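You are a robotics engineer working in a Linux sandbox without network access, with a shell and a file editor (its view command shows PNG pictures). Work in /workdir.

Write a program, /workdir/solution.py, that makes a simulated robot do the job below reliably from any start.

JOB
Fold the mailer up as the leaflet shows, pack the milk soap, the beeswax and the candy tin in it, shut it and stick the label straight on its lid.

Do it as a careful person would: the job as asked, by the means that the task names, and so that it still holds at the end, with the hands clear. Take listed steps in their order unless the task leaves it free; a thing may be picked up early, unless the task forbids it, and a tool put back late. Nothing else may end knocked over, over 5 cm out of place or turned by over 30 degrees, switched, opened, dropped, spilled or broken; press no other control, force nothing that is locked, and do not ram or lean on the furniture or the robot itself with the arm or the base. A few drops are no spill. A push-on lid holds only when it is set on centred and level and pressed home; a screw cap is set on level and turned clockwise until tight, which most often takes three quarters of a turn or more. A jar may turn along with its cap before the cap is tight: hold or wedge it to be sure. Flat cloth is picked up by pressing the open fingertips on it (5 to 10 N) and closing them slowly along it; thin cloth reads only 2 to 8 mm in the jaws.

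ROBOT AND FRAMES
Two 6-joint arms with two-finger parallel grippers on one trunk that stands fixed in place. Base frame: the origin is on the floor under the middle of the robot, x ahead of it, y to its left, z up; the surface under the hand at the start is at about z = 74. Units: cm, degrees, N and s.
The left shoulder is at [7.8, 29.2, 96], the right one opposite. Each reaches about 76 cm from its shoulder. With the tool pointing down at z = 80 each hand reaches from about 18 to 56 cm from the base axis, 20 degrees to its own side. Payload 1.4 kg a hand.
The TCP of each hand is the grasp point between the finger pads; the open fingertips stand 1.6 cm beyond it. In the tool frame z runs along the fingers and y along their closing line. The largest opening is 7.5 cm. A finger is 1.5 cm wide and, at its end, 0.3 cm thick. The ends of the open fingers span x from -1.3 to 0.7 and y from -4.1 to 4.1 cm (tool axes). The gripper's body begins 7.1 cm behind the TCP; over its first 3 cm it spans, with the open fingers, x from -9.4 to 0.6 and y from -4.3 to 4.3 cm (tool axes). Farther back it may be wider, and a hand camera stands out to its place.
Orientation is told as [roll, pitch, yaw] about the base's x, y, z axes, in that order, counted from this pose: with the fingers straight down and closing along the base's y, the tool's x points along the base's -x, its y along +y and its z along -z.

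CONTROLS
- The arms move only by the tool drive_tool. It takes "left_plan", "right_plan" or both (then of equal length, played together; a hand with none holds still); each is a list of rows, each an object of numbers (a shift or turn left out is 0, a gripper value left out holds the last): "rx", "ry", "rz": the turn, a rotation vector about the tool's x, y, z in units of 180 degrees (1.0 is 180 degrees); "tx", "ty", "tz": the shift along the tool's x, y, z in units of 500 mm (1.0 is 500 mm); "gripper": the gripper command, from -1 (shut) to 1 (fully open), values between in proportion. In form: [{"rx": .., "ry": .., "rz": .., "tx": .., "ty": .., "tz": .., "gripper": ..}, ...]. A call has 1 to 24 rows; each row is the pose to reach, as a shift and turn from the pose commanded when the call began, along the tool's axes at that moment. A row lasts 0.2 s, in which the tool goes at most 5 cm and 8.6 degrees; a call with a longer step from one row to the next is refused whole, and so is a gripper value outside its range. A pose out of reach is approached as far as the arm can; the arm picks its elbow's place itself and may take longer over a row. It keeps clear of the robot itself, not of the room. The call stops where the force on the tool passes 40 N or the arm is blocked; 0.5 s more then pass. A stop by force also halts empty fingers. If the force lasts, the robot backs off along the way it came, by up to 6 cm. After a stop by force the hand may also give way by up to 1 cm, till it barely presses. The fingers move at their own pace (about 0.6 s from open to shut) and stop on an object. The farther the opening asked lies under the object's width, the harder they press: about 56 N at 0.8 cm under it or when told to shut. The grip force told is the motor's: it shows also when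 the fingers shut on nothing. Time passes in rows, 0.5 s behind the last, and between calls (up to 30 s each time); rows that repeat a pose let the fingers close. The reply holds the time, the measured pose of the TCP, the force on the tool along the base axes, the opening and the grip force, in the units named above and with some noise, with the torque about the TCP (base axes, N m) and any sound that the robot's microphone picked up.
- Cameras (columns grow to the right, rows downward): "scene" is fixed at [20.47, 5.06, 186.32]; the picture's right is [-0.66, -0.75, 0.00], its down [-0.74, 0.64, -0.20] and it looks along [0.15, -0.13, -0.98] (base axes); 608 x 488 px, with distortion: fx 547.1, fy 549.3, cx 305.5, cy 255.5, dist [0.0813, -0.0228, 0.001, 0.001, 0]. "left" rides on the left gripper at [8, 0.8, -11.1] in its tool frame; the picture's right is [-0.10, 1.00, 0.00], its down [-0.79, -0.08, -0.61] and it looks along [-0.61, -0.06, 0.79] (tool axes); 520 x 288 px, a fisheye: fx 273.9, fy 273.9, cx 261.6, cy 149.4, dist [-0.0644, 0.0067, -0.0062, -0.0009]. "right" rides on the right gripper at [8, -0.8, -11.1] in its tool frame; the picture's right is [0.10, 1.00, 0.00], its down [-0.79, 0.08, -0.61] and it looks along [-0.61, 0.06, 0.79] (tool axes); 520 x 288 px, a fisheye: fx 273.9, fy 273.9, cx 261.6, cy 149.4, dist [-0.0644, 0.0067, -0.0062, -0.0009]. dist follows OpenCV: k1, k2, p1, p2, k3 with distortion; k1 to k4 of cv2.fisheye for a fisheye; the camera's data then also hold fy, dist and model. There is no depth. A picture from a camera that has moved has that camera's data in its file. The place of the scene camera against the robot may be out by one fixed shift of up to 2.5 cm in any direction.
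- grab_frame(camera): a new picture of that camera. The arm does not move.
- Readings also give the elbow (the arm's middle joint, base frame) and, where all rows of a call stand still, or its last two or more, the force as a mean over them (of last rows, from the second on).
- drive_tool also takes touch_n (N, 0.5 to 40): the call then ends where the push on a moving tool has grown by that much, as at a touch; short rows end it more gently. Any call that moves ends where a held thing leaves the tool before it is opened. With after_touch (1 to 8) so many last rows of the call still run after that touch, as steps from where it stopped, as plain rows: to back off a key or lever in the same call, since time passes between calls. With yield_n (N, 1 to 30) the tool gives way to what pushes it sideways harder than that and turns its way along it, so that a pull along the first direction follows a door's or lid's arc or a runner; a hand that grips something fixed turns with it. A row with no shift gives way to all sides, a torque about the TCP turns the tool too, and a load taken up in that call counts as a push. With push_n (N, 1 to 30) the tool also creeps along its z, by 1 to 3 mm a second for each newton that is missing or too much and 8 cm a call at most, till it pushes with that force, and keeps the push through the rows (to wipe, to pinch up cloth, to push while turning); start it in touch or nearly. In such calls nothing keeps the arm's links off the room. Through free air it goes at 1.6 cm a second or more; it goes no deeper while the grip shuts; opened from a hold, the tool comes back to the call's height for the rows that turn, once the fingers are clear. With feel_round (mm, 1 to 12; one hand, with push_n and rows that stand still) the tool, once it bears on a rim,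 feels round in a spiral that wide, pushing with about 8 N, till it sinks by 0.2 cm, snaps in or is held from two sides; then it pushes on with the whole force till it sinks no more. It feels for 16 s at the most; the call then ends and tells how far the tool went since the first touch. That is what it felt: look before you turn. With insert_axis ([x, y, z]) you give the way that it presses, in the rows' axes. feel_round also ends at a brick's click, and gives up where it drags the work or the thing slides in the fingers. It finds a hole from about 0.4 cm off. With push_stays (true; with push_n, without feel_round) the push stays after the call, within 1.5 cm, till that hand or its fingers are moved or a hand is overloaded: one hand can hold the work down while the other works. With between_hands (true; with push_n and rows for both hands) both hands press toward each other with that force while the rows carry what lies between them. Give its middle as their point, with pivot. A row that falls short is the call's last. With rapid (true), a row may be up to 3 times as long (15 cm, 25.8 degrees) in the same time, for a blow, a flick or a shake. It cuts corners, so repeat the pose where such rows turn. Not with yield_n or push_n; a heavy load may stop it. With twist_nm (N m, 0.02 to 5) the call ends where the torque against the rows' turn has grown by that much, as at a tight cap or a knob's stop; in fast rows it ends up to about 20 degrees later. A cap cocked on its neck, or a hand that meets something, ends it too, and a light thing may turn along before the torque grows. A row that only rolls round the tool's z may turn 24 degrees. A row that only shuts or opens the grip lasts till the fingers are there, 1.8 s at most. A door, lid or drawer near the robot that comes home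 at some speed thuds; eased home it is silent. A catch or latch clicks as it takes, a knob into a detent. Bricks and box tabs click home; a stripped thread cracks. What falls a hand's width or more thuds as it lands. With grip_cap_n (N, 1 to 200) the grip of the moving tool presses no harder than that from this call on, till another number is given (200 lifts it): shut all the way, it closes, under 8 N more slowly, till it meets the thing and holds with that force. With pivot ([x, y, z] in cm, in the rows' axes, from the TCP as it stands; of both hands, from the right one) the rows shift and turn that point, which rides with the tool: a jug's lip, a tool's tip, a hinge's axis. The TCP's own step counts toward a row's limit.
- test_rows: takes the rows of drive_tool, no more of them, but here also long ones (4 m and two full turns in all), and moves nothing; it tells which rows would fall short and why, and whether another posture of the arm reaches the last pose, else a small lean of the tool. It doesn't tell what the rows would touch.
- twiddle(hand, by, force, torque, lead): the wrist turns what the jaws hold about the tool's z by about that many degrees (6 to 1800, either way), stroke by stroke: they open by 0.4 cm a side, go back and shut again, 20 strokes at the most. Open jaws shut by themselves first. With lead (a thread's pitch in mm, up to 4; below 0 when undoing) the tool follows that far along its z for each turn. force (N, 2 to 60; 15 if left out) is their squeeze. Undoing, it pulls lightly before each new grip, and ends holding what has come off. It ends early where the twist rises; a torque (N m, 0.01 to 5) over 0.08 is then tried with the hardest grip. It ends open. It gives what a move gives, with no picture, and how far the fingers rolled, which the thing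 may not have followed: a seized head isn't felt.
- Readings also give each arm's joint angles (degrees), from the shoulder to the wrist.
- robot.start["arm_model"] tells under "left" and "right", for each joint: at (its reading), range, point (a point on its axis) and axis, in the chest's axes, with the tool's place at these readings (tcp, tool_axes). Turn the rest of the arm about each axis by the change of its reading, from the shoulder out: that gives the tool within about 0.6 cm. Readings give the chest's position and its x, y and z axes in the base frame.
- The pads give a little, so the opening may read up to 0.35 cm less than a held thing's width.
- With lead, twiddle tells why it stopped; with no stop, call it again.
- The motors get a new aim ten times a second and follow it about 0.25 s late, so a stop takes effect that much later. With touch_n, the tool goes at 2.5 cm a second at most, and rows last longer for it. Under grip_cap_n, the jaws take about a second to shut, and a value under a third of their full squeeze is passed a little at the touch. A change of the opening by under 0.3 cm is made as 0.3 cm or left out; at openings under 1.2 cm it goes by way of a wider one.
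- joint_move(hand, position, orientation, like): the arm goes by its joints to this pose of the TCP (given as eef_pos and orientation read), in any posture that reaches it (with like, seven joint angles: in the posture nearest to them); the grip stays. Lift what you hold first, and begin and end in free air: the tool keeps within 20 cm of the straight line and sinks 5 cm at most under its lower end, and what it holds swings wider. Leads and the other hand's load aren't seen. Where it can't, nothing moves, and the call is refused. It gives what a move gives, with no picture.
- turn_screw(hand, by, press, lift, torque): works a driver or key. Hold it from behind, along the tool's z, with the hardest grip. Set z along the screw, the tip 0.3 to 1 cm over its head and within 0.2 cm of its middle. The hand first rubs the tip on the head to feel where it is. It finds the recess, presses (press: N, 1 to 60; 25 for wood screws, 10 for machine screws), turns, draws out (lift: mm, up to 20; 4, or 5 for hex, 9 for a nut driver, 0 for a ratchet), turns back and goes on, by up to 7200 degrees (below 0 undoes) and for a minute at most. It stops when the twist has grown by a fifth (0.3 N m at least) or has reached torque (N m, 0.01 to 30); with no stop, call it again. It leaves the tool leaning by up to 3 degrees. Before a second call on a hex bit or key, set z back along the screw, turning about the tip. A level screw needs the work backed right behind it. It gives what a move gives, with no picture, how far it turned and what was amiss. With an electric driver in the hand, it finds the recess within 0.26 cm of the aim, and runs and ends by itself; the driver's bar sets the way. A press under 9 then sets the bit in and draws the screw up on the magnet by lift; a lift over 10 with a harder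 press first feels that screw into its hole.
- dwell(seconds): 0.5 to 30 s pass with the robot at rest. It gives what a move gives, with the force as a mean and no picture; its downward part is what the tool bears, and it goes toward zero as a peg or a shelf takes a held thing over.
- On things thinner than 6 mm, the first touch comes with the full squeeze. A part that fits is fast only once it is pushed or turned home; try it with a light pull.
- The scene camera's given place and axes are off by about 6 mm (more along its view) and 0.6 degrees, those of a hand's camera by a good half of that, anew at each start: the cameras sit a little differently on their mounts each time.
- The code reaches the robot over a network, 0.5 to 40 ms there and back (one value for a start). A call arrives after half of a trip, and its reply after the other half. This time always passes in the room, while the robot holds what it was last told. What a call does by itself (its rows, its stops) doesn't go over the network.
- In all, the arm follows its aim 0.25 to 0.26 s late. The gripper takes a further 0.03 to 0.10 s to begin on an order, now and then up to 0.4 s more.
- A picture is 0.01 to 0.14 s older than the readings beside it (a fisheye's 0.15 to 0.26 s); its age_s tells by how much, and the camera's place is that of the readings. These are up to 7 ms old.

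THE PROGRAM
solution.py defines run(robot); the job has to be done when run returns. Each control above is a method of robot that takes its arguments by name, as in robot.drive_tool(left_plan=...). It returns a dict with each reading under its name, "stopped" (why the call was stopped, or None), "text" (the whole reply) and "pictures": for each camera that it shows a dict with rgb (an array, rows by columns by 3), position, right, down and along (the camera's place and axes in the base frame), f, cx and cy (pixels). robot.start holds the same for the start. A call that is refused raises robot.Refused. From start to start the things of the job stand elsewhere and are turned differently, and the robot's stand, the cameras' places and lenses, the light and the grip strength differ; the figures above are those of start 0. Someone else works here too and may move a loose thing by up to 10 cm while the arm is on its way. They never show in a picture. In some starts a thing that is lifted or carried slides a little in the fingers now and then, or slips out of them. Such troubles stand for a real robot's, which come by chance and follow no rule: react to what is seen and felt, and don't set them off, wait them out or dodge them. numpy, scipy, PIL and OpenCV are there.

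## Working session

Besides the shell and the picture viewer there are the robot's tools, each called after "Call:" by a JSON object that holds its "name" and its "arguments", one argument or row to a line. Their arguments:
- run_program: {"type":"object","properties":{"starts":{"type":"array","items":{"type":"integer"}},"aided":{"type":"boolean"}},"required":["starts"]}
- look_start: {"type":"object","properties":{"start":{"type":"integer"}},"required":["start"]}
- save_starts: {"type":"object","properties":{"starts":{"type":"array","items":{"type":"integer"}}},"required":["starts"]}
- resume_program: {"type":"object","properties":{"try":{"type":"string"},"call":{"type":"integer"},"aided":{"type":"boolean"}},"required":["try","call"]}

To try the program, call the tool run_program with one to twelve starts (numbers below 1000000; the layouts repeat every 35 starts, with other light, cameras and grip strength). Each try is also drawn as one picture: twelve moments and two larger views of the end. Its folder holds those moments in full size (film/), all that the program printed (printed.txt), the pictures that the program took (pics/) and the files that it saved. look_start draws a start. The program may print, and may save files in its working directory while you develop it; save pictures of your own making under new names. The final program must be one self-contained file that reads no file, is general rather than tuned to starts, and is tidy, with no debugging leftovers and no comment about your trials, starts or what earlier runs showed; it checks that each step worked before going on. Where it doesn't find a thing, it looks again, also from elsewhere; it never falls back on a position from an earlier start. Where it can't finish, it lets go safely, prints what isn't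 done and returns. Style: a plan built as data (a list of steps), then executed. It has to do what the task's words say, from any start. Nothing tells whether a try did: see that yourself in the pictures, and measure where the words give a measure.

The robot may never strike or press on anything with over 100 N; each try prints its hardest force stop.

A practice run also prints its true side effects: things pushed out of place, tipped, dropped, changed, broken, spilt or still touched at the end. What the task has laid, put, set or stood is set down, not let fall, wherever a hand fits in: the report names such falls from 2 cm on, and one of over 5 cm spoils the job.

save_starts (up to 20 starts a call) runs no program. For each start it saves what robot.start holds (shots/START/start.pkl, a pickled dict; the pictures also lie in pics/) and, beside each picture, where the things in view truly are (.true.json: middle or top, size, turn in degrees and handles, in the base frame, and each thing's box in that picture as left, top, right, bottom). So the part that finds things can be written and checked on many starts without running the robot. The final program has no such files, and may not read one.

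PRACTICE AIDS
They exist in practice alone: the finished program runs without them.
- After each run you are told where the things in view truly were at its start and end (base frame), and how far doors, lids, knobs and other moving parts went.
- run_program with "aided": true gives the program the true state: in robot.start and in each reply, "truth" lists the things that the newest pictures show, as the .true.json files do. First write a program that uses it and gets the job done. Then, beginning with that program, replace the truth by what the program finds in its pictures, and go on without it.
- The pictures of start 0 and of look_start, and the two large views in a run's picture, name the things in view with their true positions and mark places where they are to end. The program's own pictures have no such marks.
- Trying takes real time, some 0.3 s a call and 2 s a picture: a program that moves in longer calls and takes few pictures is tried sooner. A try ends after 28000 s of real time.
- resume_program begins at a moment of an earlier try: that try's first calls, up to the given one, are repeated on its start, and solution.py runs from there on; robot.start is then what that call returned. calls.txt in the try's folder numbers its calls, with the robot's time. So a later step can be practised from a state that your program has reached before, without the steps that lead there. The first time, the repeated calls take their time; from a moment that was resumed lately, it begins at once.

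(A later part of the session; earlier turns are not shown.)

```bash
cd /workdir; cat src/10_base.py src/30_mailer.py src/70_robot.py; cat tools/dbg.py tools/build.py
```

```text
"""Fold a roll-end mailer, pack it, shut it and label it with two arms.

The job is the list PLAN at the end of this file. Each step has an action and a check. An action
builds a script (a list of moves, mostly in the mailer's frame), rehearses it against a model of
the arms and the room, and plays it. Units are cm, degrees and N. In the mailer's frame x points
from the front wall to the lid, y to the left and z up from the table.
"""
import re
from collections import Counter, namedtuple
from functools import partial
from itertools import product

import cv2
import numpy as np
from scipy import ndimage, sparse
from scipy.sparse.csgraph import dijkstra
from scipy.spatial import KDTree
from scipy.spatial.transform import Rotation

HANDS = ('left', 'right')
SIGN = {'left': 1, 'right': -1}
OTHER = {'left': 'right', 'right': 'left'}
TABLE = 74.0
X, Y, UP = np.eye(3)
ZERO = np.zeros(3)
LEVEL = np.diag([-1.0, 1.0, -1.0])


class Trouble(Exception):
    """Something did not go as planned: back off, look again and retry."""


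# ---------------------------------------------------------------- geometry

def cos_sin(angle):
    return np.cos(np.radians(angle)), np.sin(np.radians(angle))


def heading(angle):
    c, s = cos_sin(angle)
    return np.stack([c, s, 0 * c], -1)


def bearing(vector):
    return np.degrees(np.arctan2(vector[..., 1], vector[..., 0]))


def wrap(angle, period=360):
    return (angle + period / 2) % period - period / 2


def dot(a, b):
    return np.einsum('...i,...i->...', a, b)


def norm(vector):
    return np.sqrt(dot(vector, vector))


def unit(vector):
    vector = np.asarray(vector, float)
    return vector / (norm(vector)[..., None] + 1e-12)


def apply(matrix, vector):
    return np.einsum('...ij,...j->...i', matrix, vector)


def rot(vector):
    """Rotation matrices of rotation vectors."""
    vector = np.radians(vector)
    matrices = Rotation.from_rotvec(vector.reshape(-1, 3)).as_matrix()
    return matrices.reshape(*vector.shape, 3)


def turn_between(a, b):
    """The rotation vector, in the axes a, that takes them to the axes b."""
    return np.degrees(Rotation.from_matrix(np.swapaxes(a, -1, -2) @ b).as_rotvec())


def frame(site):
    """Axes and origin of a site (x, y, angle) on the table."""
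    site = np.asarray(site, float)
    return rot(site[..., 2:] * UP), site * [1, 1, 0] + TABLE * UP


def at_site(site, points):
    axes, origin = frame(site)
    return points @ np.swapaxes(axes, -1, -2) + origin[..., None, :]


def site_change(site, seen):
    """From one site to another, of a thing that looks the same when turned half round."""
    return np.r_[seen[:2] - site[:2], wrap(seen[2] - site[2], 180)]


def segment_distance(a, b):
    u, v = a[..., 1, :] - a[..., 0, :], b[..., 1, :] - b[..., 0, :]
    w = a[..., 0, :] - b[..., 0, :]
    uu, vv, uv, uw, vw = dot(u, u) + 1e-9, dot(v, v) + 1e-9, dot(u, v), dot(u, w), dot(v, w)
    s = np.clip((uv * vw - uw * vv) / (uu * vv - uv * uv + 1e-9), 0, 1)
    t = np.clip((uv * s + vw) / vv, 0, 1)
    s = np.clip((uv * t - uw) / uu, 0, 1)
    return norm(w + u * s[..., None] - v * t[..., None])


def fit(residual, prior, scale=np.inf, start=None, rounds=6):
    """Robust Gauss-Newton with a zero-mean prior; gives the solution and its information."""
    prior = np.asarray(prior, float)
    x = np.zeros(len(prior)) if start is None else np.array(start, float)
    for _ in range(rounds):
        r = residual(x)
        jacobian = np.stack([(residual(x + d) - r) / 1e-3 for d in 1e-3 * np.eye(len(x))], 1)
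        weighted = jacobian.T / (1 + (r / scale) ** 2)
        information = weighted @ jacobian + np.diag(prior ** -2)
        x = x - np.linalg.solve(information, weighted @ r + x / prior ** 2)
    return x, information


def climb(score, x, steps, levels=4):
    """Pattern search for a maximum, halving the steps at each level."""
    x, steps = np.array(x, float), np.diag(np.array(steps, float))
    best = score(x)
    for _ in range(levels):
        improved = True
        while improved:
            improved = False
            for step in np.r_[steps, -steps]:
                value = score(x + step)
                if value > best:
                    x, best, improved = x + step, value, True
        steps /= 2
    return x, best


# ---------------------------------------------------------------- the things

CARD = 0.28
WALL_X, WALL_Y, EAR_Y, LID_HINGE, TUCK_HINGE, WING_Y = 5.65, 9.33, 9.0, 12.13, 23.12, 8.2
LID_TOP = 6.6
Panel = namedtuple('Panel', 'parent hinge axis outline')
Item = namedtuple('Item', 'length width height place')

# `place` is where along the mailer's y the item is set down and where it is then nudged to.
ITEMS = {'milk soap': Item(7.2, 4.6, 2.0, (-3.2, -4.8)),
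         'beeswax': Item(7.8, 3.0, 1.7, (3.6, 5.6)),
         'candy tin': Item(4.9, 4.9, 1.8, (0.8, 0.8))}
LABEL_SIZE = (9.0, 6.0)
FEEDER_SIZE, FEEDER_BEHIND_LABEL = np.array([12.0, 12.0, 7.5]), 3.8


def cut_panels():
    """The panels of the flat blank, each hinged on its parent."""
    def mirrored(half):
        return half + [(x, -y) for x, y in half[::-1]]

    base = mirrored([(WALL_X, WALL_Y), (-WALL_X, WALL_Y)])
    panels = {
        'base': Panel(None, (0, 0), (0, 0), base),
        'front': Panel('base', (-WALL_X, 0), (0, 1), mirrored(
            [(-WALL_X, 9.1), (-12.1, 9.1), (-12.1, 1.1), (-11.2, 0.5)])),
        'back': Panel('base', (WALL_X, 0), (0, -1), mirrored([(LID_HINGE, 9.1), (WALL_X, 9.1)])),
        'lid': Panel('back', (LID_HINGE, 0), (0, -1), mirrored(
            [(TUCK_HINGE, WING_Y), (LID_HINGE, 8.3)])),
        'tuck': Panel('lid', (TUCK_HINGE, 0), (0, -1), mirrored(
            [(29, 5.8), (28.85, 6.55), (28.45, 7.2), (27.8, 7.6), (27, 7.75), (TUCK_HINGE, 7.75)]))}
    ear = [(5.95, EAR_Y), (11.8, EAR_Y), (11.8, 11.9), (10.45, 14.3), (6.3, 14.3), (5.95, 13.95)]
    wing = [(12.45, WING_Y), (22.4, WING_Y), (20.5, 13.85), (17.2, 13.85), (15.6, 13),
            (14.2, 11.75), (13, 10.1)]
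    inner = [(5.35, 16.52), (5.15, 22.8), (4.15, 22.8), (4.1, 23.05), (1.9, 23.05), (1.85, 22.8)]
    for side, s in SIGN.items():
        def across(half):
            return half + [(-x, y) for x, y in half[::-1]]

        for name, parent, outline in (
                ('front ear', 'front', [(-x, y) for x, y in ear]), ('back ear', 'back', ear),
                ('outer', 'base', across([(5.75, WALL_Y), (5.75, 15.83)])),
                ('top', side + ' outer', across([(5.35, 15.83), (5.35, 16.52)])),
                ('inner', side + ' top', across(inner)), ('wing', 'lid', wing)):
            panels[f'{side} {name}'] = Panel(parent, (0, s * outline[0][1]), (s, 0),
                                             [(x, s * y) for x, y in outline])
    return panels


PANELS = cut_panels()
HINGES = np.array([(*panel.hinge, 0) for panel in PANELS.values()], float)
HINGE_AXES = np.array([(*panel.axis, 0) for panel in PANELS.values()], float)


def fold_panels(angles):
    """Each panel's turn and shift from the flat blank when the creases stand at these angles."""
    turns = rot(HINGE_AXES * [[angles.get(name, 0.0)] for name in PANELS])
    placed = {None: (np.eye(3), UP * CARD / 2)}
    for (name, panel), turn, hinge in zip(PANELS.items(), turns, HINGES):
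        axes, shift = placed[panel.parent]
        placed[name] = axes @ turn, shift + axes @ (hinge - turn @ hinge)
    return placed


def on_panel(name, angles, x, y, z=0.0):
    axes, shift = fold_panels(angles)[name]
    return axes @ [x, y, z] + shift


def trace_outline(outline, spacing):
    """Points along a closed outline, with its direction there and whether they are corners."""
    corners = np.c_[outline, np.zeros(len(outline))]
    points, tangents, starts = [], [], []
    for a, b in zip(corners, np.roll(corners, -1, 0)):
        count = max(1, round(norm(b - a) / spacing))
        points += list(np.linspace(a, b, count, endpoint=False))
        tangents += count * [unit(b - a)]
        starts += [True] + (count - 1) * [False]
    return np.array(points), np.array(tangents), np.array(starts)


def surface_points(angles, spacing=2.0):
    """Points along the rims and across the faces of the mailer."""
    placed, points = fold_panels(angles), []
    for name, panel in PANELS.items():
        rim = trace_outline(panel.outline, spacing)[0]
        face = np.r_[rim, (2 * rim + rim.mean(0)) / 3, (rim[::2] + 2 * rim.mean(0)) / 3]
        points.append(face @ placed[name][0].T + placed[name][1])
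    return np.concatenate(points)


def side_folded(side):
    return {f'{side} {name}': 90 for name in ('front ear', 'back ear', 'outer', 'top', 'inner')}


# The creases' angles at each stage of the leaflet.
FLAT = {}
WALLS_UP = {'front': 85, 'back': 83}
RIGHT_ROLLED = {'front': 90, 'back': 88, **side_folded('right')}
OPEN_BOX = {**RIGHT_ROLLED, 'back': 90, **side_folded('left')}
SHUT_BOX = {**OPEN_BOX, 'lid': 90, 'tuck': 90, 'left wing': 90, 'right wing': 90}


# ---------------------------------------------------------------- driving

ROW_KEYS = ('tx', 'ty', 'tz', 'rx', 'ry', 'rz', 'gripper')
ROWS_A_CALL, ROW_SHIFT, ROW_TURN = 24, 4.7, 8.1


class Rig:
    """The robot itself: turns tracks of goals into its rows, and its frames into Pictures."""

    def __init__(self, robot, arms):
        self.robot, self.arms, self.reply, self.heard = robot, arms, robot.start, ''
        self.scene_pose = camera_pose(robot.start['pictures']['scene'])
        self.sent, self.aimed, self.lag, self.unsure = {}, {}, {}, set()
        for hand, arm in arms.items():
            tip, axes = self.reading(hand)
            position, view = camera_pose(robot.start['pictures'][hand])
            arm.seat, arm.seat_axes = (position - tip) @ axes, axes.T @ view
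            self.adopt_reading(hand)

    def reading(self, hand):
        turn = Rotation.from_euler('xyz', self.reply[hand + '_orientation'], degrees=True)
        axes = turn.as_matrix() @ LEVEL
        return self.reply[hand + '_eef_pos'] + FINGERTIP * axes[:, 2], axes

    def opening(self, hand):
        return self.reply[hand + '_grip_width']

    def joints(self, hand):
        return self.arms[hand].nominal_joints(*self.reading(hand))[0]

    def contact(self, hand):
        """Where the point of contact of the hand's last goal truly is."""
        tip, axes = self.arms[hand].posture(self.joints(hand))[:2]
        return tip + axes @ self.aimed[hand].offset

    def hulls(self, hand):
        """The arm's true hull, and the one by which the robot keeps the other arm off it."""
        arm = self.arms[hand]
        return [arm.hull(posture, self.opening(hand))
                for posture in (arm.posture(self.joints(hand)), arm.nominal(self.sent[hand]))]

    def adopt(self, hand, q):
        """Take these joint readings as the ones commanded."""
        width = self.aimed[hand].width if hand in self.aimed else self.opening(hand)
        self.aimed[hand] = Goal(*self.arms[hand].posture(q)[:2], width, ZERO, ZERO)
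        self.sent[hand], self.lag[hand] = q, np.zeros(6)

    def adopt_reading(self, hand):
        self.adopt(hand, self.joints(hand))
        self.unsure.add(hand)

    def call(self, control, **arguments):
        try:
            reply = getattr(self.robot, control)(**arguments)
        except self.robot.Refused as refusal:
            raise Trouble(f'the robot refused: {refusal}') from refusal
        self.reply = {**self.reply, **reply}
        self.heard += reply.get('heard') or ''
        short = [line for line in reply['text'].splitlines()
                 if 'short by' in line or 'out of reach' in line]
        if reply['stopped'] or short:
            reason = reply['stopped'] or short[0]
            for hand in HANDS:
                if hand + '_plan' in arguments or 'out of reach' not in reason:
                    self.adopt_reading(hand)
            raise Trouble(reason)
        return reply

    def synchronise(self, hand):
        """Rows count from the commanded pose, which is unknown at first and after a stop."""
        q = np.clip(self.sent[hand], JOINT_RANGE[0] + 2, JOINT_RANGE[1] - 2)
        tip, axes = self.arms[hand].nominal(q)[:2]
        orientation = Rotation.from_matrix(axes @ LEVEL).as_euler('xyz', degrees=True)
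        self.call('joint_move', hand=hand, position=(tip - FINGERTIP * axes[:, 2]).tolist(),
                  orientation=orientation.tolist(), like=list(self.reply[hand + '_joint angles']))
        self.adopt(hand, q)
        self.unsure.discard(hand)

    def commands(self, hand, track):
        """The joint aims, from the present one on, that make the soft joints follow a track."""
        arm, goals, lags = self.arms[hand], stack([self.aimed[hand], *track]), [self.lag[hand]]
        q = arm.joints(goals)[0]
        for change in np.diff(q, axis=0):
            lags.append(np.clip(lags[-1] + 3 * change, -JOINT_FRICTION, JOINT_FRICTION))
        self.aimed[hand], self.lag[hand] = track[-1], lags[-1]
        return np.r_[[self.sent[hand]], np.clip(q + arm.preload(q, goals) + lags, *JOINT_RANGE)[1:]]

    def tool_poses(self, hand, q):
        tip, axes = self.arms[hand].nominal(q)[:2]
        return tip - FINGERTIP * axes[..., 2], axes

    def plan_rows(self, hand, q, widths):
        """The rows that take a hand from its present aim through these joint readings."""
        tcp, axes = self.tool_poses(hand, np.r_[[self.sent[hand]], q])
        values = np.c_[(tcp[1:] - tcp[0]) @ axes[0] / 50, turn_between(axes[0], axes[1:]) / 180,
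                       np.clip(np.divide(widths, 3.75) - 1, -1, 1)]
        self.sent[hand] = q[-1]
        return [dict(zip(ROW_KEYS, row)) for row in values.tolist()]

    def follow(self, tracks, slips=3, **options):
        """Play tracks of equal length, with as many rows between their goals as it takes. The
        robot stops both hands when card slides out from between the fingers; that is most often
        meant, so they go on, and the scripts themselves check what has to be held."""
        before = dict(self.aimed)
        aims, counts = {hand: self.commands(hand, track) for hand, track in tracks.items()}, []
        for hand, q in aims.items():
            tcp, axes = self.tool_poses(hand, q)
            counts += [norm(np.diff(tcp, axis=0)) / ROW_SHIFT, abs(np.diff(q, axis=0)).max(1) / 9,
                       norm(turn_between(axes[:-1], axes[1:])) / ROW_TURN]
        counts = np.max(counts, 0).astype(int) + 1
        rows = [(k, share) for k, count in enumerate(counts)
                for share in np.arange(1, count + 1) / count]
        for first in range(0, len(rows), ROWS_A_CALL):
            index, share = map(np.array, zip(*rows[first:first + ROWS_A_CALL]))
            plans = {hand + '_plan': self.plan_rows(
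                hand, q[index] + share[:, None] * (q[index + 1] - q[index]),
                [tracks[hand][k].width for k in index]) for hand, q in aims.items()}
            try:
                self.call('drive_tool', **plans, **options)
            except Trouble as trouble:
                if not slips or 'left the tool' not in str(trouble):
                    raise
                row = re.search(r'row (\d+)', str(trouble))
                reached = index[:int(row[1]) if row else None][-1]
                for hand in before.keys() - tracks.keys():
                    self.move(bearing_down(hand, before[hand]))
                return self.follow({hand: track[reached:] for hand, track in tracks.items()},
                                   slips - 1)

    def move(self, entry, site=None):
        """Play a Move whose goals are given in the frame of a site, or else of the room."""
        goals = {hand: [goal if site is None else placed_goal(site, goal) for goal in goals]
                 for hand, goals in entry.goals.items()}
        tracks = interpolate(self.aimed, goals, entry.step, entry.turn)
        self.follow({hand: track + entry.hold * track[-1:] for hand, track in tracks.items()},
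                    **entry.options)

    def frame(self, camera):
        """A camera's frame and its true pose; for a hand's camera also the joint readings."""
        if camera == 'scene':
            return self.call('grab_frame', camera=camera)['pictures'][camera], self.scene_pose, None
        self.call('dwell', seconds=0.6)
        data = self.call('grab_frame', camera=camera)['pictures'][camera]
        q = self.arms[camera].camera_joints(*camera_pose(data))
        return data, self.arms[camera].camera(q), q


import pickle, time, sys, traceback
np.set_printoptions(precision=1, suppress=True, linewidth=200)
_G = globals(); STOP = _G.get('STOP', 99); TRIES = _G.get('TR', TRIES); FROM = None
TN = {'front wall': 'front', 'back wall': 'back', 'lid': 'lid', 'tuck flap': 'tuck'}
for _s in HANDS:
    for _a, _b in (('front ear', 'front ear'), ('back ear', 'back ear'), ('outer wall', 'outer'), ('wall top', 'top'), ('inner wall', 'inner'), ('lid wing', 'wing')): TN[_s + ' ' + _a] = _s + ' ' + _b
short = lambda k: k[0].upper() + ''.join(w[0] for w in k.split()[1:]) if ' ' in k else k
class D: t0 = 0; things = {}; ang = {}; calls = 0; log = []; trace = []; job = None; pic = None; states = {}
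def tr(*a): D.trace.append('%4.0f #%d ' % (D.job.rig.reply['time'], D.calls) + ' '.join(map(str, a)))
def pr(*a): tr(*a); print(D.trace[-1])
def tsite(n, d=90):
    t = D.things.get(n); return np.array([*t['centre'][:2], wrap(t['yaw'] + d)]) if t else np.zeros(3)
def angs(a): return ' '.join('%s %.0f' % (short(k), v) for k, v in sorted(a.items()) if abs(v) > 2.5)
def state(): return 'M%s t%s %s' % (tsite('mailer'), D.things.get('mailer', {}).get('tilt'), angs({k: v for k, v in D.ang.items() if len(D.job.clicked) < 2 or 'wing' in k or k in ('lid', 'tuck') or abs(v - 90) > 16})) if D.things else ''
def thing(n):
    t = D.things.get(n)
    if not t: return ''
    m = tsite('mailer'); return '%s inM %s yaw %.0f tilt %s' % (n, (np.array(t['centre']) - frame(m)[1]) @ frame(m)[0], wrap(t['yaw'] + 90 * (n == 'label') - m[2], 180), t['tilt'])
class Spy:
    def __init__(s, r):
        global FROM, PLAN
        s.r = r; s.start = r.start; s.Refused = r.Refused
        if 'FROMS' in _G:
            s.start = r.dwell(seconds=0.5); t, i, S = min(FROMS, key=lambda f: abs(f[0] + 0.8 - s.start['time'])); FROM = i, pickle.loads(S); FROM[1]['calls'] += 1
        D.t0 = s.start['time']; PLAN = PLAN[:STOP]; D.skip = FROM[0] if FROM else 0
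    def __getattr__(s, n):
        def f(**a):
            rep = getattr(s.r, n)(**a); D.calls += 1
            if rep.get('time', 0) > _G.get('TMAX', 1500) + D.t0: raise RuntimeError('time cap')
            for t in rep.get('truth', []):
                D.things[t['name']] = t
                if 'now' in t and t['name'][7:] in TN: D.ang[TN[t['name'][7:]]] = t['now']
            if rep.get('stopped') and 'left the tool' in rep['stopped']: tr('SLIP', rep['stopped'][:40], state())
            if rep.get('heard'): tr('HEARD', rep['heard'])
            if n == 'grab_frame': D.pic = (D.calls, a['camera'], {k: v for k, v in rep['pictures'][a['camera']].items() if k != 'rgb'})
            return rep
        return f
def snapshot(j):
    r, g = j.room, j.rig; plain = lambda x: tuple(x)
    return dict(room={k: getattr(r, k) for k in ('near', 'right', 'left', 'leaflet', 'label', 'items', 'site', 'angles')}, arms={h: (a.error, a.seat, a.seat_axes) for h, a in r.arms.items()},
                rig=dict(scene_pose=g.scene_pose, sent=g.sent, lag=g.lag, heard=g.heard, unsure=g.unsure), aimed={h: tuple(x) for h, x in g.aimed.items()},
                job={k: v for k, v in vars(j).items() if k not in ('room', 'rig', 'holder', 'sights', 'overview', 'label_hold', 'failed_grips')}, label_hold=j.label_hold and tuple(j.label_hold), sights={h: [tuple(x) for x in v] for h, v in j.sights.items()},
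                holder=j.holder and ('base' if j.holder is BASE_HOLD else j.holder.hand), calls=D.calls)
def note(kind, **k):
    D.log.append(pickle.loads(pickle.dumps(dict(kind=kind, pic=D.pic, things=D.things, ang=D.ang, state={a: b for a, b in snapshot(D.job).items() if a != 'sights'}, **k))))
def save():
    open('trace.txt', 'w').write('\n'.join(D.trace) + '\n'); pickle.dump((D.log, D.states), open('log.pkl', 'wb'))
_move = Rig.move
def _m(s, entry, site=None):
    try: _move(s, entry, site)
    finally:
        Q = frame(D.job.room.site)[0]; o = []
        for h in entry.goals: o.append('%s %s err%s F%s w%s g%.0f' % (h[0], (s.aimed[h].point - frame(D.job.room.site)[1]) @ Q, (s.contact(h) - s.aimed[h].point) @ Q, (np.array(s.reply[h + '_contact_force']) @ Q).round().astype(int), s.opening(h), s.reply[h + '_gripper_force']))
        tr('  ', *o, '|', state(), thing(D.job.carried))
Rig.move = _m
_Job = Job
class Job(_Job):
    def __init__(s, robot):
        if FROM: robot.start = {**robot.start, 'pictures': {c: dict(position=[0, 0, 0], right=X, down=Y, along=UP) for c in ('scene', *HANDS)}}
        super().__init__(robot); D.job = s
        if FROM:
            S = FROM[1]; vars(s.room).update(S['room']); s.room.place_mailer(s.room.site, s.room.angles); vars(s.rig).update(S['rig']); vars(s).update(S['job']); D.calls = S['calls']
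            for h, a in s.room.arms.items(): a.error, a.seat, a.seat_axes = S['arms'][h]; s.rig.aimed[h] = Goal(*S['aimed'][h]); s.sights[h] = [Sight(*x) for x in S['sights'][h]]
            s.overview = s.picture('scene'); s.label_hold = S.get('label_hold') and LabelHold(*S['label_hold'])
            s.holder = {None: None, 'base': BASE_HOLD, **WALL_HOLD}[S['holder']]
    def travel(s, hand, goal):
        n = D.calls; super().travel(hand, goal)
        if D.calls > n: tr('   travel', hand[0], goal.point, '|', state())
    def look(s, *a, **k):
        before = s.room.site, s.room.angles
        try: super().look(*a, **k)
        finally: note('look', before=before); tr(' LOOK', s.room.site, angs({k: s.room.angles.get(k, 0) for k in s.loose}), '| d', np.r_[s.room.site[:2] - tsite('mailer')[:2], wrap(s.room.site[2] - tsite('mailer')[2])], state())
    def glance(s):
        try: return super().glance()
        finally: note('glance')
    def sighted(s, picture, name, *a):
        r = super().sighted(picture, name, *a); note('sighted', name=name, found=r, pose=(picture.position, picture.axes))
        t = tsite(name, 90 * (name == 'label')); tr(' SEEN', name, D.pic[1], r, '' if r is None else 'd %s' % np.r_[r[:2] - t[:2], wrap(r[2] - t[2], 180)]); return r
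    def back_off(s):
        pr('TROUBLE', sys.exc_info()[1], '|', state()); s.rig.robot.grab_frame(camera='scene'); super().back_off()
_cal = calibrate
def calibrate(arm, sights):
    n = _cal(arm, sights); tr(' CAL', n, len(sights), arm.error); return n
_fl = fit_label
def fit_label(*a):
    r = _fl(*a); tr(' LABEL', r, 'expected', a[3], thing('label')); return r
_cp = choose_peeling
def choose_peeling(*a):
    r = _cp(*a); tr(' PEEL', tuple(r[0]), r[1:]); return r
_cs = choose_site
def choose_site(*a):
    r = _cs(*a); tr(' SITE', r[0], round(r[1], 2)); return r
def _wrap(i, st):
    def act(job, *a):
        if i < D.skip: return
        D.skip = 0
        D.states[i, D.calls] = pickle.dumps(snapshot(job)); tr('STEP', i, st.name); save(); st.action(job, *a)
    return st._replace(action=act)
PLAN = [_wrap(i, p) for i, p in enumerate(PLAN)]
_run = run
def run(robot):
    try: _run(Spy(robot))
    except Exception: print(traceback.format_exc()[-900:]); tr(traceback.format_exc())
    finally: pr('END', state(), *[thing(n) for n in (*ITEMS, 'label') if STOP > 21]); save()
# build.py -> final;  build.py "STOP=3; TR=2" [from RUN:STEP[:occ] ...] -> debug (snapshot picked by robot time)
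import glob,sys,pickle,base64,zlib,re,os
s=''.join(open(f).read() for f in sorted(glob.glob('/workdir/src/[0-9]*.py'))).rstrip()+'\n'
a=sys.argv[1:]
if a:
    s+='\n\n'+a[0]+'\n'
    if 'from' in a:
        S=[]
        for r in a[a.index('from')+1:]:
            r=r.split(':'); states=pickle.load(open(f'/workdir/runs/{r[0]}/log.pkl','rb'))[1]
            key=sorted(k for k in states if k[0]==int(r[1]))[int(r[2]) if len(r)>2 else 0]
            t=[float(l.split()[1]) for l in open(f'/workdir/runs/{r[0]}/calls.txt') if l.split()[0]==str(key[1])]
            S.append((t[0],key[0],states[key])); print('resume',r[0],'call',key[1],'t',t)
        s+='import pickle,base64,zlib\nFROMS=pickle.loads(zlib.decompress(base64.b64decode(%r)))\n'%base64.b64encode(zlib.compress(pickle.dumps(S))).decode()
    s+=open('/workdir/tools/dbg.py').read()
    if os.path.exists('/workdir/tools/exp.py'): s+=open('/workdir/tools/exp.py').read(); print('WITH exp.py')
open('/workdir/solution.py','w').write(s); compile(s,'s','exec'); print(len(s.splitlines()),'lines')
```

```bash
cd /workdir; cat src/60_vision.py
```

```text
# ---------------------------------------------------------------- seeing

CELL = 0.5
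GRID = np.stack(np.meshgrid(np.arange(10, 100, CELL), np.arange(-80, 80, CELL), [TABLE],
                            indexing='ij'), -1)[:, :, 0]
Shape = namedtuple('Shape', 'points tangents normals')
RIMS = [trace_outline(panel.outline, 0.8) for panel in PANELS.values()]
RIM_POINTS, RIM_TANGENTS, RIM_CORNERS = map(np.concatenate, zip(*RIMS))
RIM_PANEL = np.repeat(np.arange(len(RIMS)), [len(rim[0]) for rim in RIMS])
RIM_SPLITS = np.flatnonzero(np.diff(RIM_PANEL)) + 1


def ramp(value, zero, one):
    return np.clip((value - zero) / (one - zero), 0, 1)


def mailer_shape(site, angles):
    placed, (turn, origin) = fold_panels(angles), frame(site)
    axes, shifts = map(np.array, zip(*[placed[name] for name in PANELS]))
    axes, shifts = (turn @ axes)[RIM_PANEL], (shifts @ turn.T + origin)[RIM_PANEL]
    return Shape(apply(axes, RIM_POINTS) + shifts, apply(axes, RIM_TANGENTS), axes[..., 2])


def camera_pose(data):
    axes = np.stack([data['right'], data['down'], data['along']], -1)
    return np.array(data['position'], float), Rotation.from_matrix(axes).as_matrix()


class Picture:
    """A picture with its camera's pose. Colours are log ratios against the table's green, so
    that the light and the camera's cast drop out: `red` and `blue` to green, and `light`."""

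    def __init__(self, data, position, axes):
        self.lens, self.position, self.axes = data, position, axes
        rgb = cv2.GaussianBlur(data['rgb'].astype(np.float32), (0, 0), 0.8) + 4
        red, green, blue = np.moveaxis(np.log(rgb), -1, 0)
        tones = np.stack([red - green, blue - green, green], -1)
        table = self.table_tone(tones)
        self.red, self.blue, self.light = np.moveaxis(tones - table, -1, 0)
        self.warmth = rgb[..., 0] - np.exp(table[0] - table[1] + 0.28) * rgb[..., 2]
        lit, grey = ramp(self.light, -1.3, -0.9), ramp(self.red + self.blue, 0.12, 0.2)
        brown = self.red - self.blue
        self.green = lit * (1 - grey) * ramp(self.red, 0.16, 0.1) * ramp(self.blue, -0.26, -0.18)
        self.white = grey * ramp(self.light, 0.08, 0.2) * ramp(self.blue, -0.13, -0.07)
        self.card = lit * ramp(brown, 0.28, 0.38) * ramp(self.blue, -0.04, -0.1)
        self.evidence = self.card - self.green - 0.3 * self.white

    def table_tone(self, tones):
        seen = self.sample(tones, GRID[30:130:3, 60:-60:3], np.nan).reshape(-1, 3)
        seen = seen[(seen[:, 0] < 0) & (seen[:, 2] > 3.2)]
        if len(seen) < 20:
            raise Trouble('the table is not in view')
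        tone = np.median(seen[seen[:, 0] <= np.percentile(seen[:, 0], 60)], 0)
        for _ in range(4):
            near = norm((seen - tone) / [0.08, 0.08, 0.5])
            tone = np.median(seen[near <= max(1.2, near.min())], 0)
        return tone

    def project(self, points):
        x, y, z = np.moveaxis((points - self.position) @ self.axes, -1, 0)
        lens, k = self.lens, self.lens['dist']
        if lens['model'] == 'fisheye':
            radius = np.hypot(x, y) + 1e-9
            angle = np.arctan2(radius, z)
            scale = angle / radius * np.polyval([*k[3::-1], 1], np.minimum(angle, 1.25) ** 2)
            u, v = x * scale, y * scale
        else:
            x, y = x / z, y / z
            r2 = np.minimum(x * x + y * y, 1)
            scale = np.polyval([k[4], k[1], k[0], 1], r2) + 2 * (k[2] * y + k[3] * x)
            u, v = x * scale + k[3] * r2, y * scale + k[2] * r2
        return np.stack([lens['f'] * u + lens['cx'], lens['fy'] * v + lens['cy']], -1)

    @staticmethod
    def at_pixels(image, pixels, outside=0.0):
        return cv2.remap(image.astype(np.float32, copy=False), pixels.astype(np.float32), None,
                         cv2.INTER_LINEAR, borderValue=[outside] * 4)

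    def sample(self, image, points, outside=0.0):
        return self.at_pixels(image, self.project(points), outside)

    def margin(self, points):
        """How many pixels inside the picture's border the points lie."""
        pixels = self.project(points)
        return np.minimum(pixels, self.red.shape[::-1] - pixels).min(-1)

    def mask(self, polygons):
        mask = np.zeros(self.red.shape, np.uint8)
        for pixels in polygons:
            cv2.fillPoly(mask, [np.round(pixels * 16).astype(np.int32)], 1, shift=4)
        return mask

    def keep_to_table(self, room):
        """The floor has the colour of card, so what lies beyond the table's rim says nothing."""
        rim = trace_outline([(room.near + 0.5, room.right), (110, room.right), (110, room.left),
                             (room.near + 0.5, room.left)], 3.0)[0] + TABLE * UP
        self.evidence *= self.mask([self.project(rim)])

    def silhouette(self, shape):
        return self.mask(np.split(self.project(shape.points), RIM_SPLITS))

    def overlap(self, shape):
        return float(np.sum(self.evidence, where=self.silhouette(shape) > 0))

    def edges(self, shape, reach):
        """Pair the shape's outline with the card's edges found within so many pixels of it:
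        rim indices, shifts onto the card's face, the edges' pixels and their normals."""
        pixels, mask = self.project(shape.points), self.silhouette(shape)
        normals = unit(self.project(shape.points + 0.1 * shape.tangents) - pixels) @ [[0, 1], [-1, 0]]
        behind, before = self.at_pixels(mask, pixels[:, None] + [[-3], [3]] * normals[:, None]).T
        index = np.flatnonzero((abs(behind - before) > 0.8) & ~RIM_CORNERS)
        if not len(index):
            return index, np.zeros((0, 3)), np.zeros((0, 2)), np.zeros((0, 2))
        normals = normals[index] * np.sign(behind - before)[index, None]
        lift = shape.normals[index] * CARD / 2
        moved = self.project(shape.points[index] + lift) - pixels[index]
        outward = np.sign(dot(moved, normals))[:, None]
        pixels, offsets = pixels[index] + outward * moved, np.arange(-reach - 3, reach + 3.1, 0.5)
        lines = pixels[:, None] + offsets[:, None] * normals[:, None]
        warmth, evidence = self.at_pixels(self.warmth, lines), self.at_pixels(self.evidence, lines)
        drop = warmth[:, 3:-7] - warmth[:, 7:-3]
        a, b, c, offsets = drop[:, :-2], drop[:, 1:-1], drop[:, 2:], offsets[6:-6]
        peak = (b > 6) & (b > a) & (b >= c) & (evidence[:, :-12] > 0.5) & (evidence[:, 12:] < -0.2)
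        best = np.arange(len(b)), np.argmax(b * peak * (1 - 0.3 * abs(offsets) / reach), 1)
        a, b, c, good = a[best], b[best], c[best], peak[best]
        found = offsets[best[1]] + 0.25 * (a - c) / np.minimum(a - 2 * b + c, -1e-6)
        return (index[good], (outward * lift)[good], (pixels + found[:, None] * normals)[good],
                normals[good])


def align(pictures, shape_of, prior, reaches, start=None):
    """Fit the parameters of a shape to the edges in the pictures. Gives them, their information
    and how many points of the outline lie on an edge."""
    x = np.zeros(len(prior)) if start is None else start
    for reach in reaches:
        pairs = [picture.edges(shape_of(x), reach) for picture in pictures]

        def misses(x):
            points = shape_of(x).points
            return np.concatenate([dot(picture.project(points[index] + lift) - pixels, normals)
                                   for picture, (index, lift, pixels, normals)
                                   in zip(pictures, pairs)])

        x, information = fit(misses, prior, max(0.7, reach / 4), x, 2)
    return x, information, int(np.sum(abs(misses(x)) < 1.2))


def locate_mailer(pictures, site, angles, free=()):
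    """The mailer's site, the angles of the `free` creases, and the share of its silhouette that
    the pictures gainsay. The search starts from what is expected."""
    def state(x):
        return site + x[:3], {**angles, **{name: angles.get(name, 0) + change
                                           for name, change in zip(free, x[3:])}}

    def score(x):
        shape = mailer_shape(*state(x))
        return sum(picture.overlap(shape) for picture in pictures) - abs(x[3:]).sum()

    x = climb(score, np.zeros(3 + len(free)), [2, 2, 4] + len(free) * [0], 3)[0]
    for names in 2 * [('lid', name) if name == 'tuck' else (name,) for name in free]:
        sweep = list(product(*[np.arange(0, 121, 15) - angles.get(name, 0) for name in names]))
        trials = np.tile(x, (len(sweep) + 1, 1))
        trials[1:, [3 + free.index(name) for name in names]] = sweep
        x = max(trials, key=score)
    x = climb(score, x, [1, 1, 2] + len(free) * [8], 3)[0]
    settled = x.copy()
    x = settled + align(pictures, lambda change: mailer_shape(*state(settled + change)),
                        [0.5, 0.5, 1.5] + len(free) * [2.0], (4, 3, 2))[0]
    shape = mailer_shape(*state(x))
    inside = np.concatenate([picture.evidence[cv2.erode(picture.silhouette(shape), None) > 0]
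                             for picture in pictures])
    return *state(x), (np.sum(inside < -0.5) + 50) / (np.sum(abs(inside) > 0.5) + 50)


def search_mailer(picture, site, angles):
    """The likeliest site of a mailer that has been pushed or turned a good way."""
    if not angles:
        return find_blank(picture)[0]
    changes = product(range(-12, 13, 4), range(-12, 13, 4), range(-40, 41, 20))
    return site + max(changes, key=lambda change: picture.overlap(mailer_shape(site + change, angles)))


def resect(picture, site, prior):
    """The shift and turn, about the site, that take the flat blank to where the picture shows
    it; their information; and the number of edge points that agree."""
    flat, centre = mailer_shape(site, FLAT), frame(site)[1]

    def shape_of(x):
        turn = rot(x[3:])
        return Shape((flat.points - centre) @ turn.T + centre + x[:3], flat.tangents @ turn.T,
                     flat.normals @ turn.T)

    x = climb(lambda x: picture.overlap(shape_of(x)), np.zeros(6), [2, 2, 1, 0, 0, 4], 3)[0]
    return align([picture], shape_of, prior, (12, 8, 5, 3, 3), x)


def seat_scene_camera(picture, site):
    """The blank's site, and the pose of the fixed camera set right by the blank's known size.
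    What this camera then shows is the room's frame; the arms are calibrated to it."""
    x, _, agreeing = resect(picture, site, [5, 5, 2.5, 0.4, 0.4, 10])
    site = site + x[[0, 1, 5]]
    centre, back = frame(site)[1], rot(np.r_[x[3:5], 0]).T
    return site, (back @ (picture.position - centre - x[2] * UP) + centre, back @ picture.axes), agreeing


def best_placement(evidence, outlines, bearings, margin=0.0):
    """The site at which outlines cover the most evidence, given on the grid, and its mean there
    less that in a margin round them."""
    size = int((max(norm(np.array(outline)).max() for outline in outlines) + margin) / CELL) + 2
    best = -np.inf, None
    for angle in bearings:
        inside = np.zeros((2 * size + 1,) * 2, np.float32)
        for outline in outlines:
            cells = np.array(outline) @ rot(angle * UP)[:2, :2].T / CELL + size
            cv2.fillPoly(inside, [np.round(cells[:, ::-1] * 16).astype(np.int32)], 1, shift=4)
        around = cv2.dilate(inside, None, iterations=int(margin / CELL)) - inside
        stencil = inside / inside.sum() - around / max(around.sum(), 1)
        scores = cv2.filter2D(evidence, -1, stencil, borderType=cv2.BORDER_CONSTANT)
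        cell = np.unravel_index(scores.argmax(), scores.shape)
        best = max(best, (scores[cell], (*GRID[cell][:2], angle)), key=lambda pair: pair[0])
    return np.array(best[1]), best[0]


def find_blank(picture):
    outlines = [panel.outline for panel in PANELS.values()]
    return best_placement(picture.sample(picture.evidence, GRID), outlines, range(-180, 180, 5))


def find_table(picture, room):
    green = ndimage.binary_opening(picture.sample(picture.green, GRID) > 0.5, np.ones((3, 3)))
    rows, columns = (np.flatnonzero(green.sum(axis) * CELL > 8) for axis in (1, 0))
    if not (len(rows) and len(columns)):
        raise Trouble('the table is not in view')
    room.near, (room.right, room.left) = GRID[rows[0], 0, 0], GRID[0, columns[[0, -1]], 1]


def find_leaflet(picture, room, blank):
    """The leaflet is the largest pale patch at the back of the table; fit a line to its foot."""
    covered = cv2.dilate(picture.silhouette(mailer_shape(blank, FLAT)), None, iterations=4)
    pale = picture.sample((1 - picture.green) * (picture.light > 0) * (1 - covered), GRID) > 0.5
    pale &= (abs(GRID[..., 0] - room.near - 49) < 11) & (abs(GRID[..., 1]) < 45)
    patches, count = ndimage.label(ndimage.binary_opening(pale, np.ones((2, 5))))
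    if count:
        patch = patches == 1 + np.bincount(patches.ravel())[1:].argmax()
        x, y = np.where(patch, GRID[..., 0], np.inf).min(0), GRID[0, :, 1]
        x, y = x[x < x.min() + 8] - CELL / 2, y[x < x.min() + 8]
        line = fit(lambda k: np.median(x) + k[0] + k[1] * (y - y.mean()) - x, [5, 1], 0.4)[0]
        room.leaflet = np.array([np.median(x) + line[0], y.mean(), line[1]])


def footprint(length, width):
    """The outline of a thing that is round where length and width are the same."""
    if length == width:
        return heading(np.arange(0, 360, 20.0))[:, :2] * length / 2
    return np.array([(1, 1), (1, -1), (-1, -1), (-1, 1)]) * [length / 2, width / 2]


def fit_face(picture, evidence, outline, heights, site):
    """Refine the site of a thing so that its outline at these heights takes in the most evidence."""
    rim = trace_outline(outline, 1.5)[0]
    points = np.concatenate([rim + height * UP for height in heights])

    def score(site):
        hull = cv2.convexHull(picture.project(at_site(site, points)).astype(np.float32))
        return np.sum(evidence, where=picture.mask([hull[:, 0]]) > 0)

    return climb(score, site, [0.8, 0.8, 8], 5)[0]


def item_colour(picture, name, table_light=-np.inf):
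    red, blue = picture.red, picture.blue
    if name == 'candy tin':
        return ramp(red + blue, 0.42, 0.52) * ramp(red, 0.28, 0.38) * ramp(picture.light, -1.8, -1.4)
    if name == 'beeswax':
        return ramp(blue, -0.36, -0.46) * ramp(red + blue, 0, -0.1)
    return picture.green * ramp(picture.light - table_light, 0.12, 0.25)


def find_item(picture, name, where):
    """The site of an item within the cells `where` of the grid, or None. The soap is a paler
    green than the table round it; the others have their own colour round a white print."""
    item = ITEMS[name]
    top, outline = GRID + item.height * UP, footprint(item.length, item.width)
    light = picture.sample(picture.light * picture.green, top)
    background = cv2.medianBlur(np.uint8(np.clip(128 + 100 * light, 0, 255)), 35) / 100 - 1.28
    colour = picture.sample(item_colour(picture, name), top)
    printed = (1 - picture.green) * (1 - picture.card) * ramp(picture.light, -0.8, -0.5)
    if name == 'milk soap':
        colour *= ramp(light - background, 0.12, 0.25)
    else:
        framed = cv2.dilate(colour, np.ones((11, 11), np.uint8)) * picture.sample(printed, top)
        colour = np.maximum(colour, 0.7 * framed)
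    bearings = [0] if item.length == item.width else range(-90, 90, 10)
    site, score = best_placement(colour * where, [outline], bearings, 1.0)
    if score < 0.35:
        return None
    cell = np.unravel_index(norm(GRID[..., :2] - site[:2]).argmin(), where.shape)
    own = item_colour(picture, name, background[cell])
    evidence = 2 * own - np.maximum(own, picture.green + picture.card)
    if name == 'milk soap':
        return fit_face(picture, evidence, outline, [item.height], site)
    return fit_face(picture, evidence + 0.3 * printed, outline, [0.3, item.height], site)


def shows_in_box(picture, name, site):
    floor = np.array(list(product(np.arange(-5, 5.1, CELL), np.arange(-8, 8.1, CELL), [1.8])))
    return picture.sample(item_colour(picture, name), at_site(site, floor)[None]).sum() * CELL ** 2 > 3


def find_label(picture, where):
    """The site of the label on its dark feeder, its x pointing from the free end to the feeder."""
    top, outline = GRID + FEEDER_SIZE[2] * UP, footprint(*LABEL_SIZE)
    white = cv2.morphologyEx(picture.sample(picture.white, top), cv2.MORPH_CLOSE, np.ones((4, 4)))
    dark = picture.sample(ramp(picture.light, -0.3, -0.6), top)
    beside_dark = cv2.blur(dark, (25, 25)) > 0.12
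    site, score = best_placement(white * (where & beside_dark), [outline], range(-90, 90, 10), 1.5)
    if score < 0.45:
        return None
    evidence = 2 * ramp(picture.light, -0.1, 0.3) * (1 - picture.green) - 1
    site = fit_face(picture, evidence, outline, [FEEDER_SIZE[2]], site)
    ends = at_site(site, np.array([[(k * 7, y, FEEDER_SIZE[2]) for y in range(-4, 5)]
                                   for k in (1, -1)]))
    ahead, behind = picture.sample(picture.light, ends).mean(1)
    return site if ahead < behind else site + [0, 0, 180]


def fit_label(picture, site, axes, middle):
    """How the label is shifted and turned from where it should be in a plane, which is given in
    the frame of a site; None if it is not there."""
    shares = np.linspace(-0.49, 0.49, 50)
    spots = np.stack(np.meshgrid(shares, shares, 0), -1)[:, :, 0] * [*LABEL_SIZE, 0]
    evidence = picture.white - picture.card - picture.green

    def plainness(change):
        points = (spots @ rot(change[2] * UP).T + change * [1, 1, 0]) @ axes.T + middle
        return picture.sample(evidence, at_site(site, points)).mean()

    change, plain = climb(plainness, ZERO, [0.8, 0.8, 8], 5)
    return change if plain > 0.4 and norm(change / [4, 4, 60]) < 1 else None


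# A hand camera's sight of the flat blank: the joint readings, the blank's place and turn in the
# camera's axes, its middle in the room, and the weights of a miss.
Sight = namedtuple('Sight', 'q place turn centre weights')
ERROR_SPREAD = [1.5, 2, 2, 4, 2, 4, 1.5, 1.5, 1, 1, 1] + 3 * [0.5] + 3 * [0.4]


def sight_of_blank(data, pose, q, room):
    picture = Picture(data, *pose)
    picture.keep_to_table(room)
    x, information, agreeing = resect(picture, room.site, 3 * [3] + 3 * [6])
    if agreeing < 50:
        return None
    centre = frame(room.site)[1]
    spread = np.linalg.inv(information) + np.diag(3 * [0.1 ** 2] + 3 * [0.2 ** 2])
    return Sight(q, (centre + x[:3] - picture.position) @ picture.axes, picture.axes.T @ rot(x[3:]),
                 centre, np.linalg.inv(np.linalg.cholesky(spread)))


def calibrate(arm, sights):
    """Set the arm's error from its sights; gives how many of them bear it out."""
    q, place, turn, centre, weights = map(np.array, zip(*sights))

    def misses(error):
        position, axes = arm.camera(q, error)
        return apply(weights, np.c_[position + apply(axes, place) - centre,
                                    turn_between(np.eye(3), axes @ turn)])

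    for scale in (np.inf, 6, 2.5):
        arm.error = fit(lambda error: misses(error).ravel(), ERROR_SPREAD, scale, arm.error, 3)[0]
    return int(np.sum(norm(misses(arm.error)) < 5))
```

```bash
cd /workdir; cat runs/057_start0/printed.txt | head -30; grep -n "LOOK\|TROUBLE\|STEP" runs/057_start0/trace.txt; cat tools/lib.py tools/showlook.py; ls runs/057_start0/pics
```

```text
 883 #410 PROBE slow 1N/row to 15 stopped in row 15 (left hand): the arm was blocked (hand on 
 888 #413 PROBE to 8 hold 6 ok 7.2 cm 14.2 deg
 889 #414 PROBE single row 10 ok 8.8 cm 17.5 deg
 889 #415 PROBE single row 12 ok 10.5 cm 20.9 deg
 891 #416 PROBE single row 14 stopped in row 1 (left hand): the arm was blocked (hand on s
Trouble in "shut the lid with its wings and its flap inside": the wings and the flap are not all inside the box
 999 #471 TROUBLE the wings and the flap are not all inside the box | M[43.1 -4.1 -4. ] t0 Lw 89 lid 91 Rw 89 tuck 88
Trouble in "shut the lid with its wings and its flap inside": the wings and the flap are not all inside the box
1044 #493 TROUBLE the wings and the flap are not all inside the box | M[43.1 -4.1 -4. ] t0 Lw 89 lid 92 Rw 89 tuck 88
Not done: shut the lid with its wings and its flap inside; peel the label off; lay the label on the lid; press the label down
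1046 #496 END M[43.1 -4.1 -4. ] t0 Lw 89 lid 92 Rw 89 tuck 88 milk soap inM [ 0.1 -4.7  1.3] yaw 2 tilt 0 beeswax inM [-0.1  5.9  1.1] yaw -6 tilt 0 candy tin inM [-0.6  1.   1.2] yaw 55 tilt 0 label inM [ -0.2 -41.    7.5] yaw -20 tilt 0
17: 900 #423  LOOK [44.  -3.7 -1. ] back 89 | d [ 0.5  0.1 -1. ] M[43.5 -3.8  0. ] t0 Rw 3
18: 900 #423 STEP 25 shut the lid with its wings and its flap inside
61: 999 #471  LOOK [43.5 -4.  -4.4] Lw 75 lid 85 Rw 90 tuck 91 | d [ 0.4  0.1 -0.4] M[43.1 -4.1 -4. ] t0 Lw 89 lid 91 Rw 89 tuck 88
62: 999 #471 TROUBLE the wings and the flap are not all inside the box | M[43.1 -4.1 -4. ] t0 Lw 89 lid 91 Rw 89 tuck 88
67:1014 #481  LOOK [43.5 -4.  -4.4] Lw 76 lid 84 Rw 90 tuck 92 | d [ 0.4  0.1 -0.4] M[43.1 -4.1 -4. ] t0 Lw 89 lid 91 Rw 89 tuck 88
68:1014 #481 STEP 24 place the box for closing
69:1014 #481 STEP 25 shut the lid with its wings and its flap inside
78:1044 #493  LOOK [43.7 -3.9 -4.6] Lw 75 lid 84 Rw 90 tuck 91 | d [ 0.6  0.2 -0.6] M[43.1 -4.1 -4. ] t0 Lw 89 lid 92 Rw 89 tuck 88
79:1044 #493 TROUBLE the wings and the flap are not all inside the box | M[43.1 -4.1 -4. ] t0 Lw 89 lid 92 Rw 89 tuck 88
import pickle,glob,json,sys,time,os
for _f in sorted(glob.glob('/workdir/src/[0-9]*.py')): exec(compile(open(_f).read(),_f,'exec'))
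np.set_printoptions(precision=2,suppress=True,linewidth=200)
EDGE=dict(enumerate([20.5,15,26.5,30,18,15.5,20.5,19.5,25.5,15.5,17.5,20.5,29,21,19,15.5,34.5,16,19.5,30.5,25,30,25.5,20.5,28.5,14.5,35.5,19.5,18.5,31,30,29.5,29.5,14,25]))
RIGHT=dict(enumerate([-70,-70,-57,-66,-65,-60,-62,-66,-61,-72,-60,-66,-54,-56,-65,-63,-55,-62,-57,-61,-57,-71,-62,-60,-75,-72,-65,-60,-63,-76,-76,-75,-58,-55,-60]))
def truth(s):
    T={}
    for c in ['scene','left','right']:
        for t in json.load(open(f'/workdir/shots/{s}/pics/000_{c}.true.json'))['things']: T[t['name']]=t
    return T
def start(s): return pickle.load(open(f'/workdir/shots/{s}/start.pkl','rb'))
def tsite(t,d=90): return np.array([*t['centre'][:2],wrap(t['yaw']+d)])
def troom(s):
    r=Room(); d=start(s)['pictures']['scene']; P=Picture(d,*camera_pose(d)); find_table(P,r); find_leaflet(P,r,tsite(truth(s)['mailer'])); r.label=tsite(truth(s)['label']); return r
def reading(L,h):
    axes=Rotation.from_euler('xyz',L[h+'_orientation'],degrees=True).as_matrix()@LEVEL; return np.array(L[h+'_eef_pos'])+1.6*axes[:,2],axes
def seat(arm,h,s):
    S=start(s); tip,axes=reading(S,h); p,R=camera_pose(S['pictures'][h]); arm.seat,arm.seat_axes=(p-tip)@axes,axes.T@R
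ERR=np.array([1,1.3,1.3,2.8,1,2.8,.8,.4,.4,.3,.6,.4,.2,.4,.3,.2,.1])
def randerr(r,seed):
    g=np.random.default_rng(seed)
    for h in HANDS: r.arms[h].error=g.normal(size=17)*ERR*(1 if h=='right' else .6); r.arms[h].error[10]-=.5
    return r
def scene(s):
    d=start(s)['pictures']['scene']; P=Picture(d,*camera_pose(d)); r=Room(); find_table(P,r); P.keep_to_table(r)
    site,pose,n=seat_scene_camera(P,find_blank(P)[0]); P=Picture(d,*pose); find_table(P,r); find_leaflet(P,r,site); P.keep_to_table(r); T=tsite(truth(s)['mailer'])
    def tog(t):
        p=(np.r_[t[:2],74]-frame(T)[1])@frame(T)[0]; return np.r_[at_site(site,p[None])[0,:2],t[2]+wrap(site[2]-T[2])]
    return P,r,site,tog
def load(run):
    log,states=pickle.load(open(f'/workdir/runs/{run}/log.pkl','rb')); return log,{k:pickle.loads(v) for k,v in states.items()}
def room_of(S):
    r=Room(); vars(r).update(S['room'])
    if r.site is not None: r.place_mailer(r.site,r.angles)
    for h,a in r.arms.items(): a.error,a.seat,a.seat_axes=S['arms'][h]
    return r
def picture_of(run,e,pose=None):
    from PIL import Image
    n,cam,d=e['pic']; d=dict(d,rgb=np.array(Image.open(f'/workdir/runs/{run}/pics/{n:03d}_{cam}.png').convert('RGB')))
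    return Picture(d,*(pose or e.get('pose') or e['state']['rig']['scene_pose']))
def ghull(r,h,g): a=r.arms[h]; return a.hull(a.posture(a.joints(g)[0]),g.width)
def pic_path(run,call):
    calls=[int(l.split()[0]) for l in open(f'/workdir/runs/{run}/calls.txt') if 'grab_frame' in l]
    files=sorted((f for f in glob.glob(f'/workdir/runs/{run}/pics/*.png') if '/000_' not in f),key=lambda f:int(os.path.basename(f).split('_')[0]))
    return files[calls.index(call)-len(calls)]
def picture_of(run,e,pose=None):
    from PIL import Image
    n,cam,d=e['pic']; d=dict(d,rgb=np.array(Image.open(pic_path(run,n)).convert('RGB')))
    return Picture(d,*(pose or e.get('pose') or e['state']['rig']['scene_pose']))
# showlook.py RUN:kind:index|#call ... -> dev/v.jpg crops with the estimated outline (left raw)
exec(open('/workdir/tools/lib.py').read())
out=[]
for a in sys.argv[1:]:
    run,call=a.split('#'); log,_=load(run); e=[e for e in log if e['pic'] and e['pic'][0]==int(call)][-1]; P=picture_of(run,e); S=e['state']['room']
    im=P.lens['rgb'].copy(); c=P.project(frame(S['site'])[1]+frame(S['site'])[0]@[3,0,5]).astype(int); K=2; R=105
    M=np.array([[K,0,K*(R-c[0])],[0,K,K*(R-c[1])]],float); im=cv2.warpAffine(im,M,(2*K*R,2*K*R),flags=cv2.INTER_CUBIC); im2=im.copy()
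    for pts in np.split(P.project(mailer_shape(S['site'],S['angles']).points),RIM_SPLITS): cv2.polylines(im2,[np.round(pts*K+M[:,2]).astype(np.int32)],True,(0,0,255),1)
    out.append(np.r_[im,im2])
cv2.imwrite('/workdir/dev/v.jpg',np.concatenate(out,1)[...,::-1],[1,85])
453_scene.json
453_scene.png
455_scene.json
455_scene.png
472_scene.json
472_scene.png
476_scene.json
476_scene.png
519_right.json
519_right.png
521_scene.json
521_scene.png
522_scene.json
522_scene.png
529_right.json
529_right.png
531_scene.json
531_scene.png
533_scene.json
533_scene.png
541_right.json
541_right.png
543_scene.json
543_scene.png
544_scene.json
544_scene.png
```

```bash
cd /workdir; python3 - <<'E'
import cv2,numpy as np
a=cv2.imread('runs/057_start0/pics/519_right.png'); b=cv2.imread('runs/057_start0/pics/521_scene.png')
a=cv2.resize(a,None,fx=2,fy=2,interpolation=cv2.INTER_CUBIC)
b=cv2.resize(b,None,fx=576/488,fy=576/488,interpolation=cv2.INTER_CUBIC)
cv2.imwrite('dev/v.jpg',np.concatenate([a,b],1),[1,85])
E
```

```text
(no output)
```

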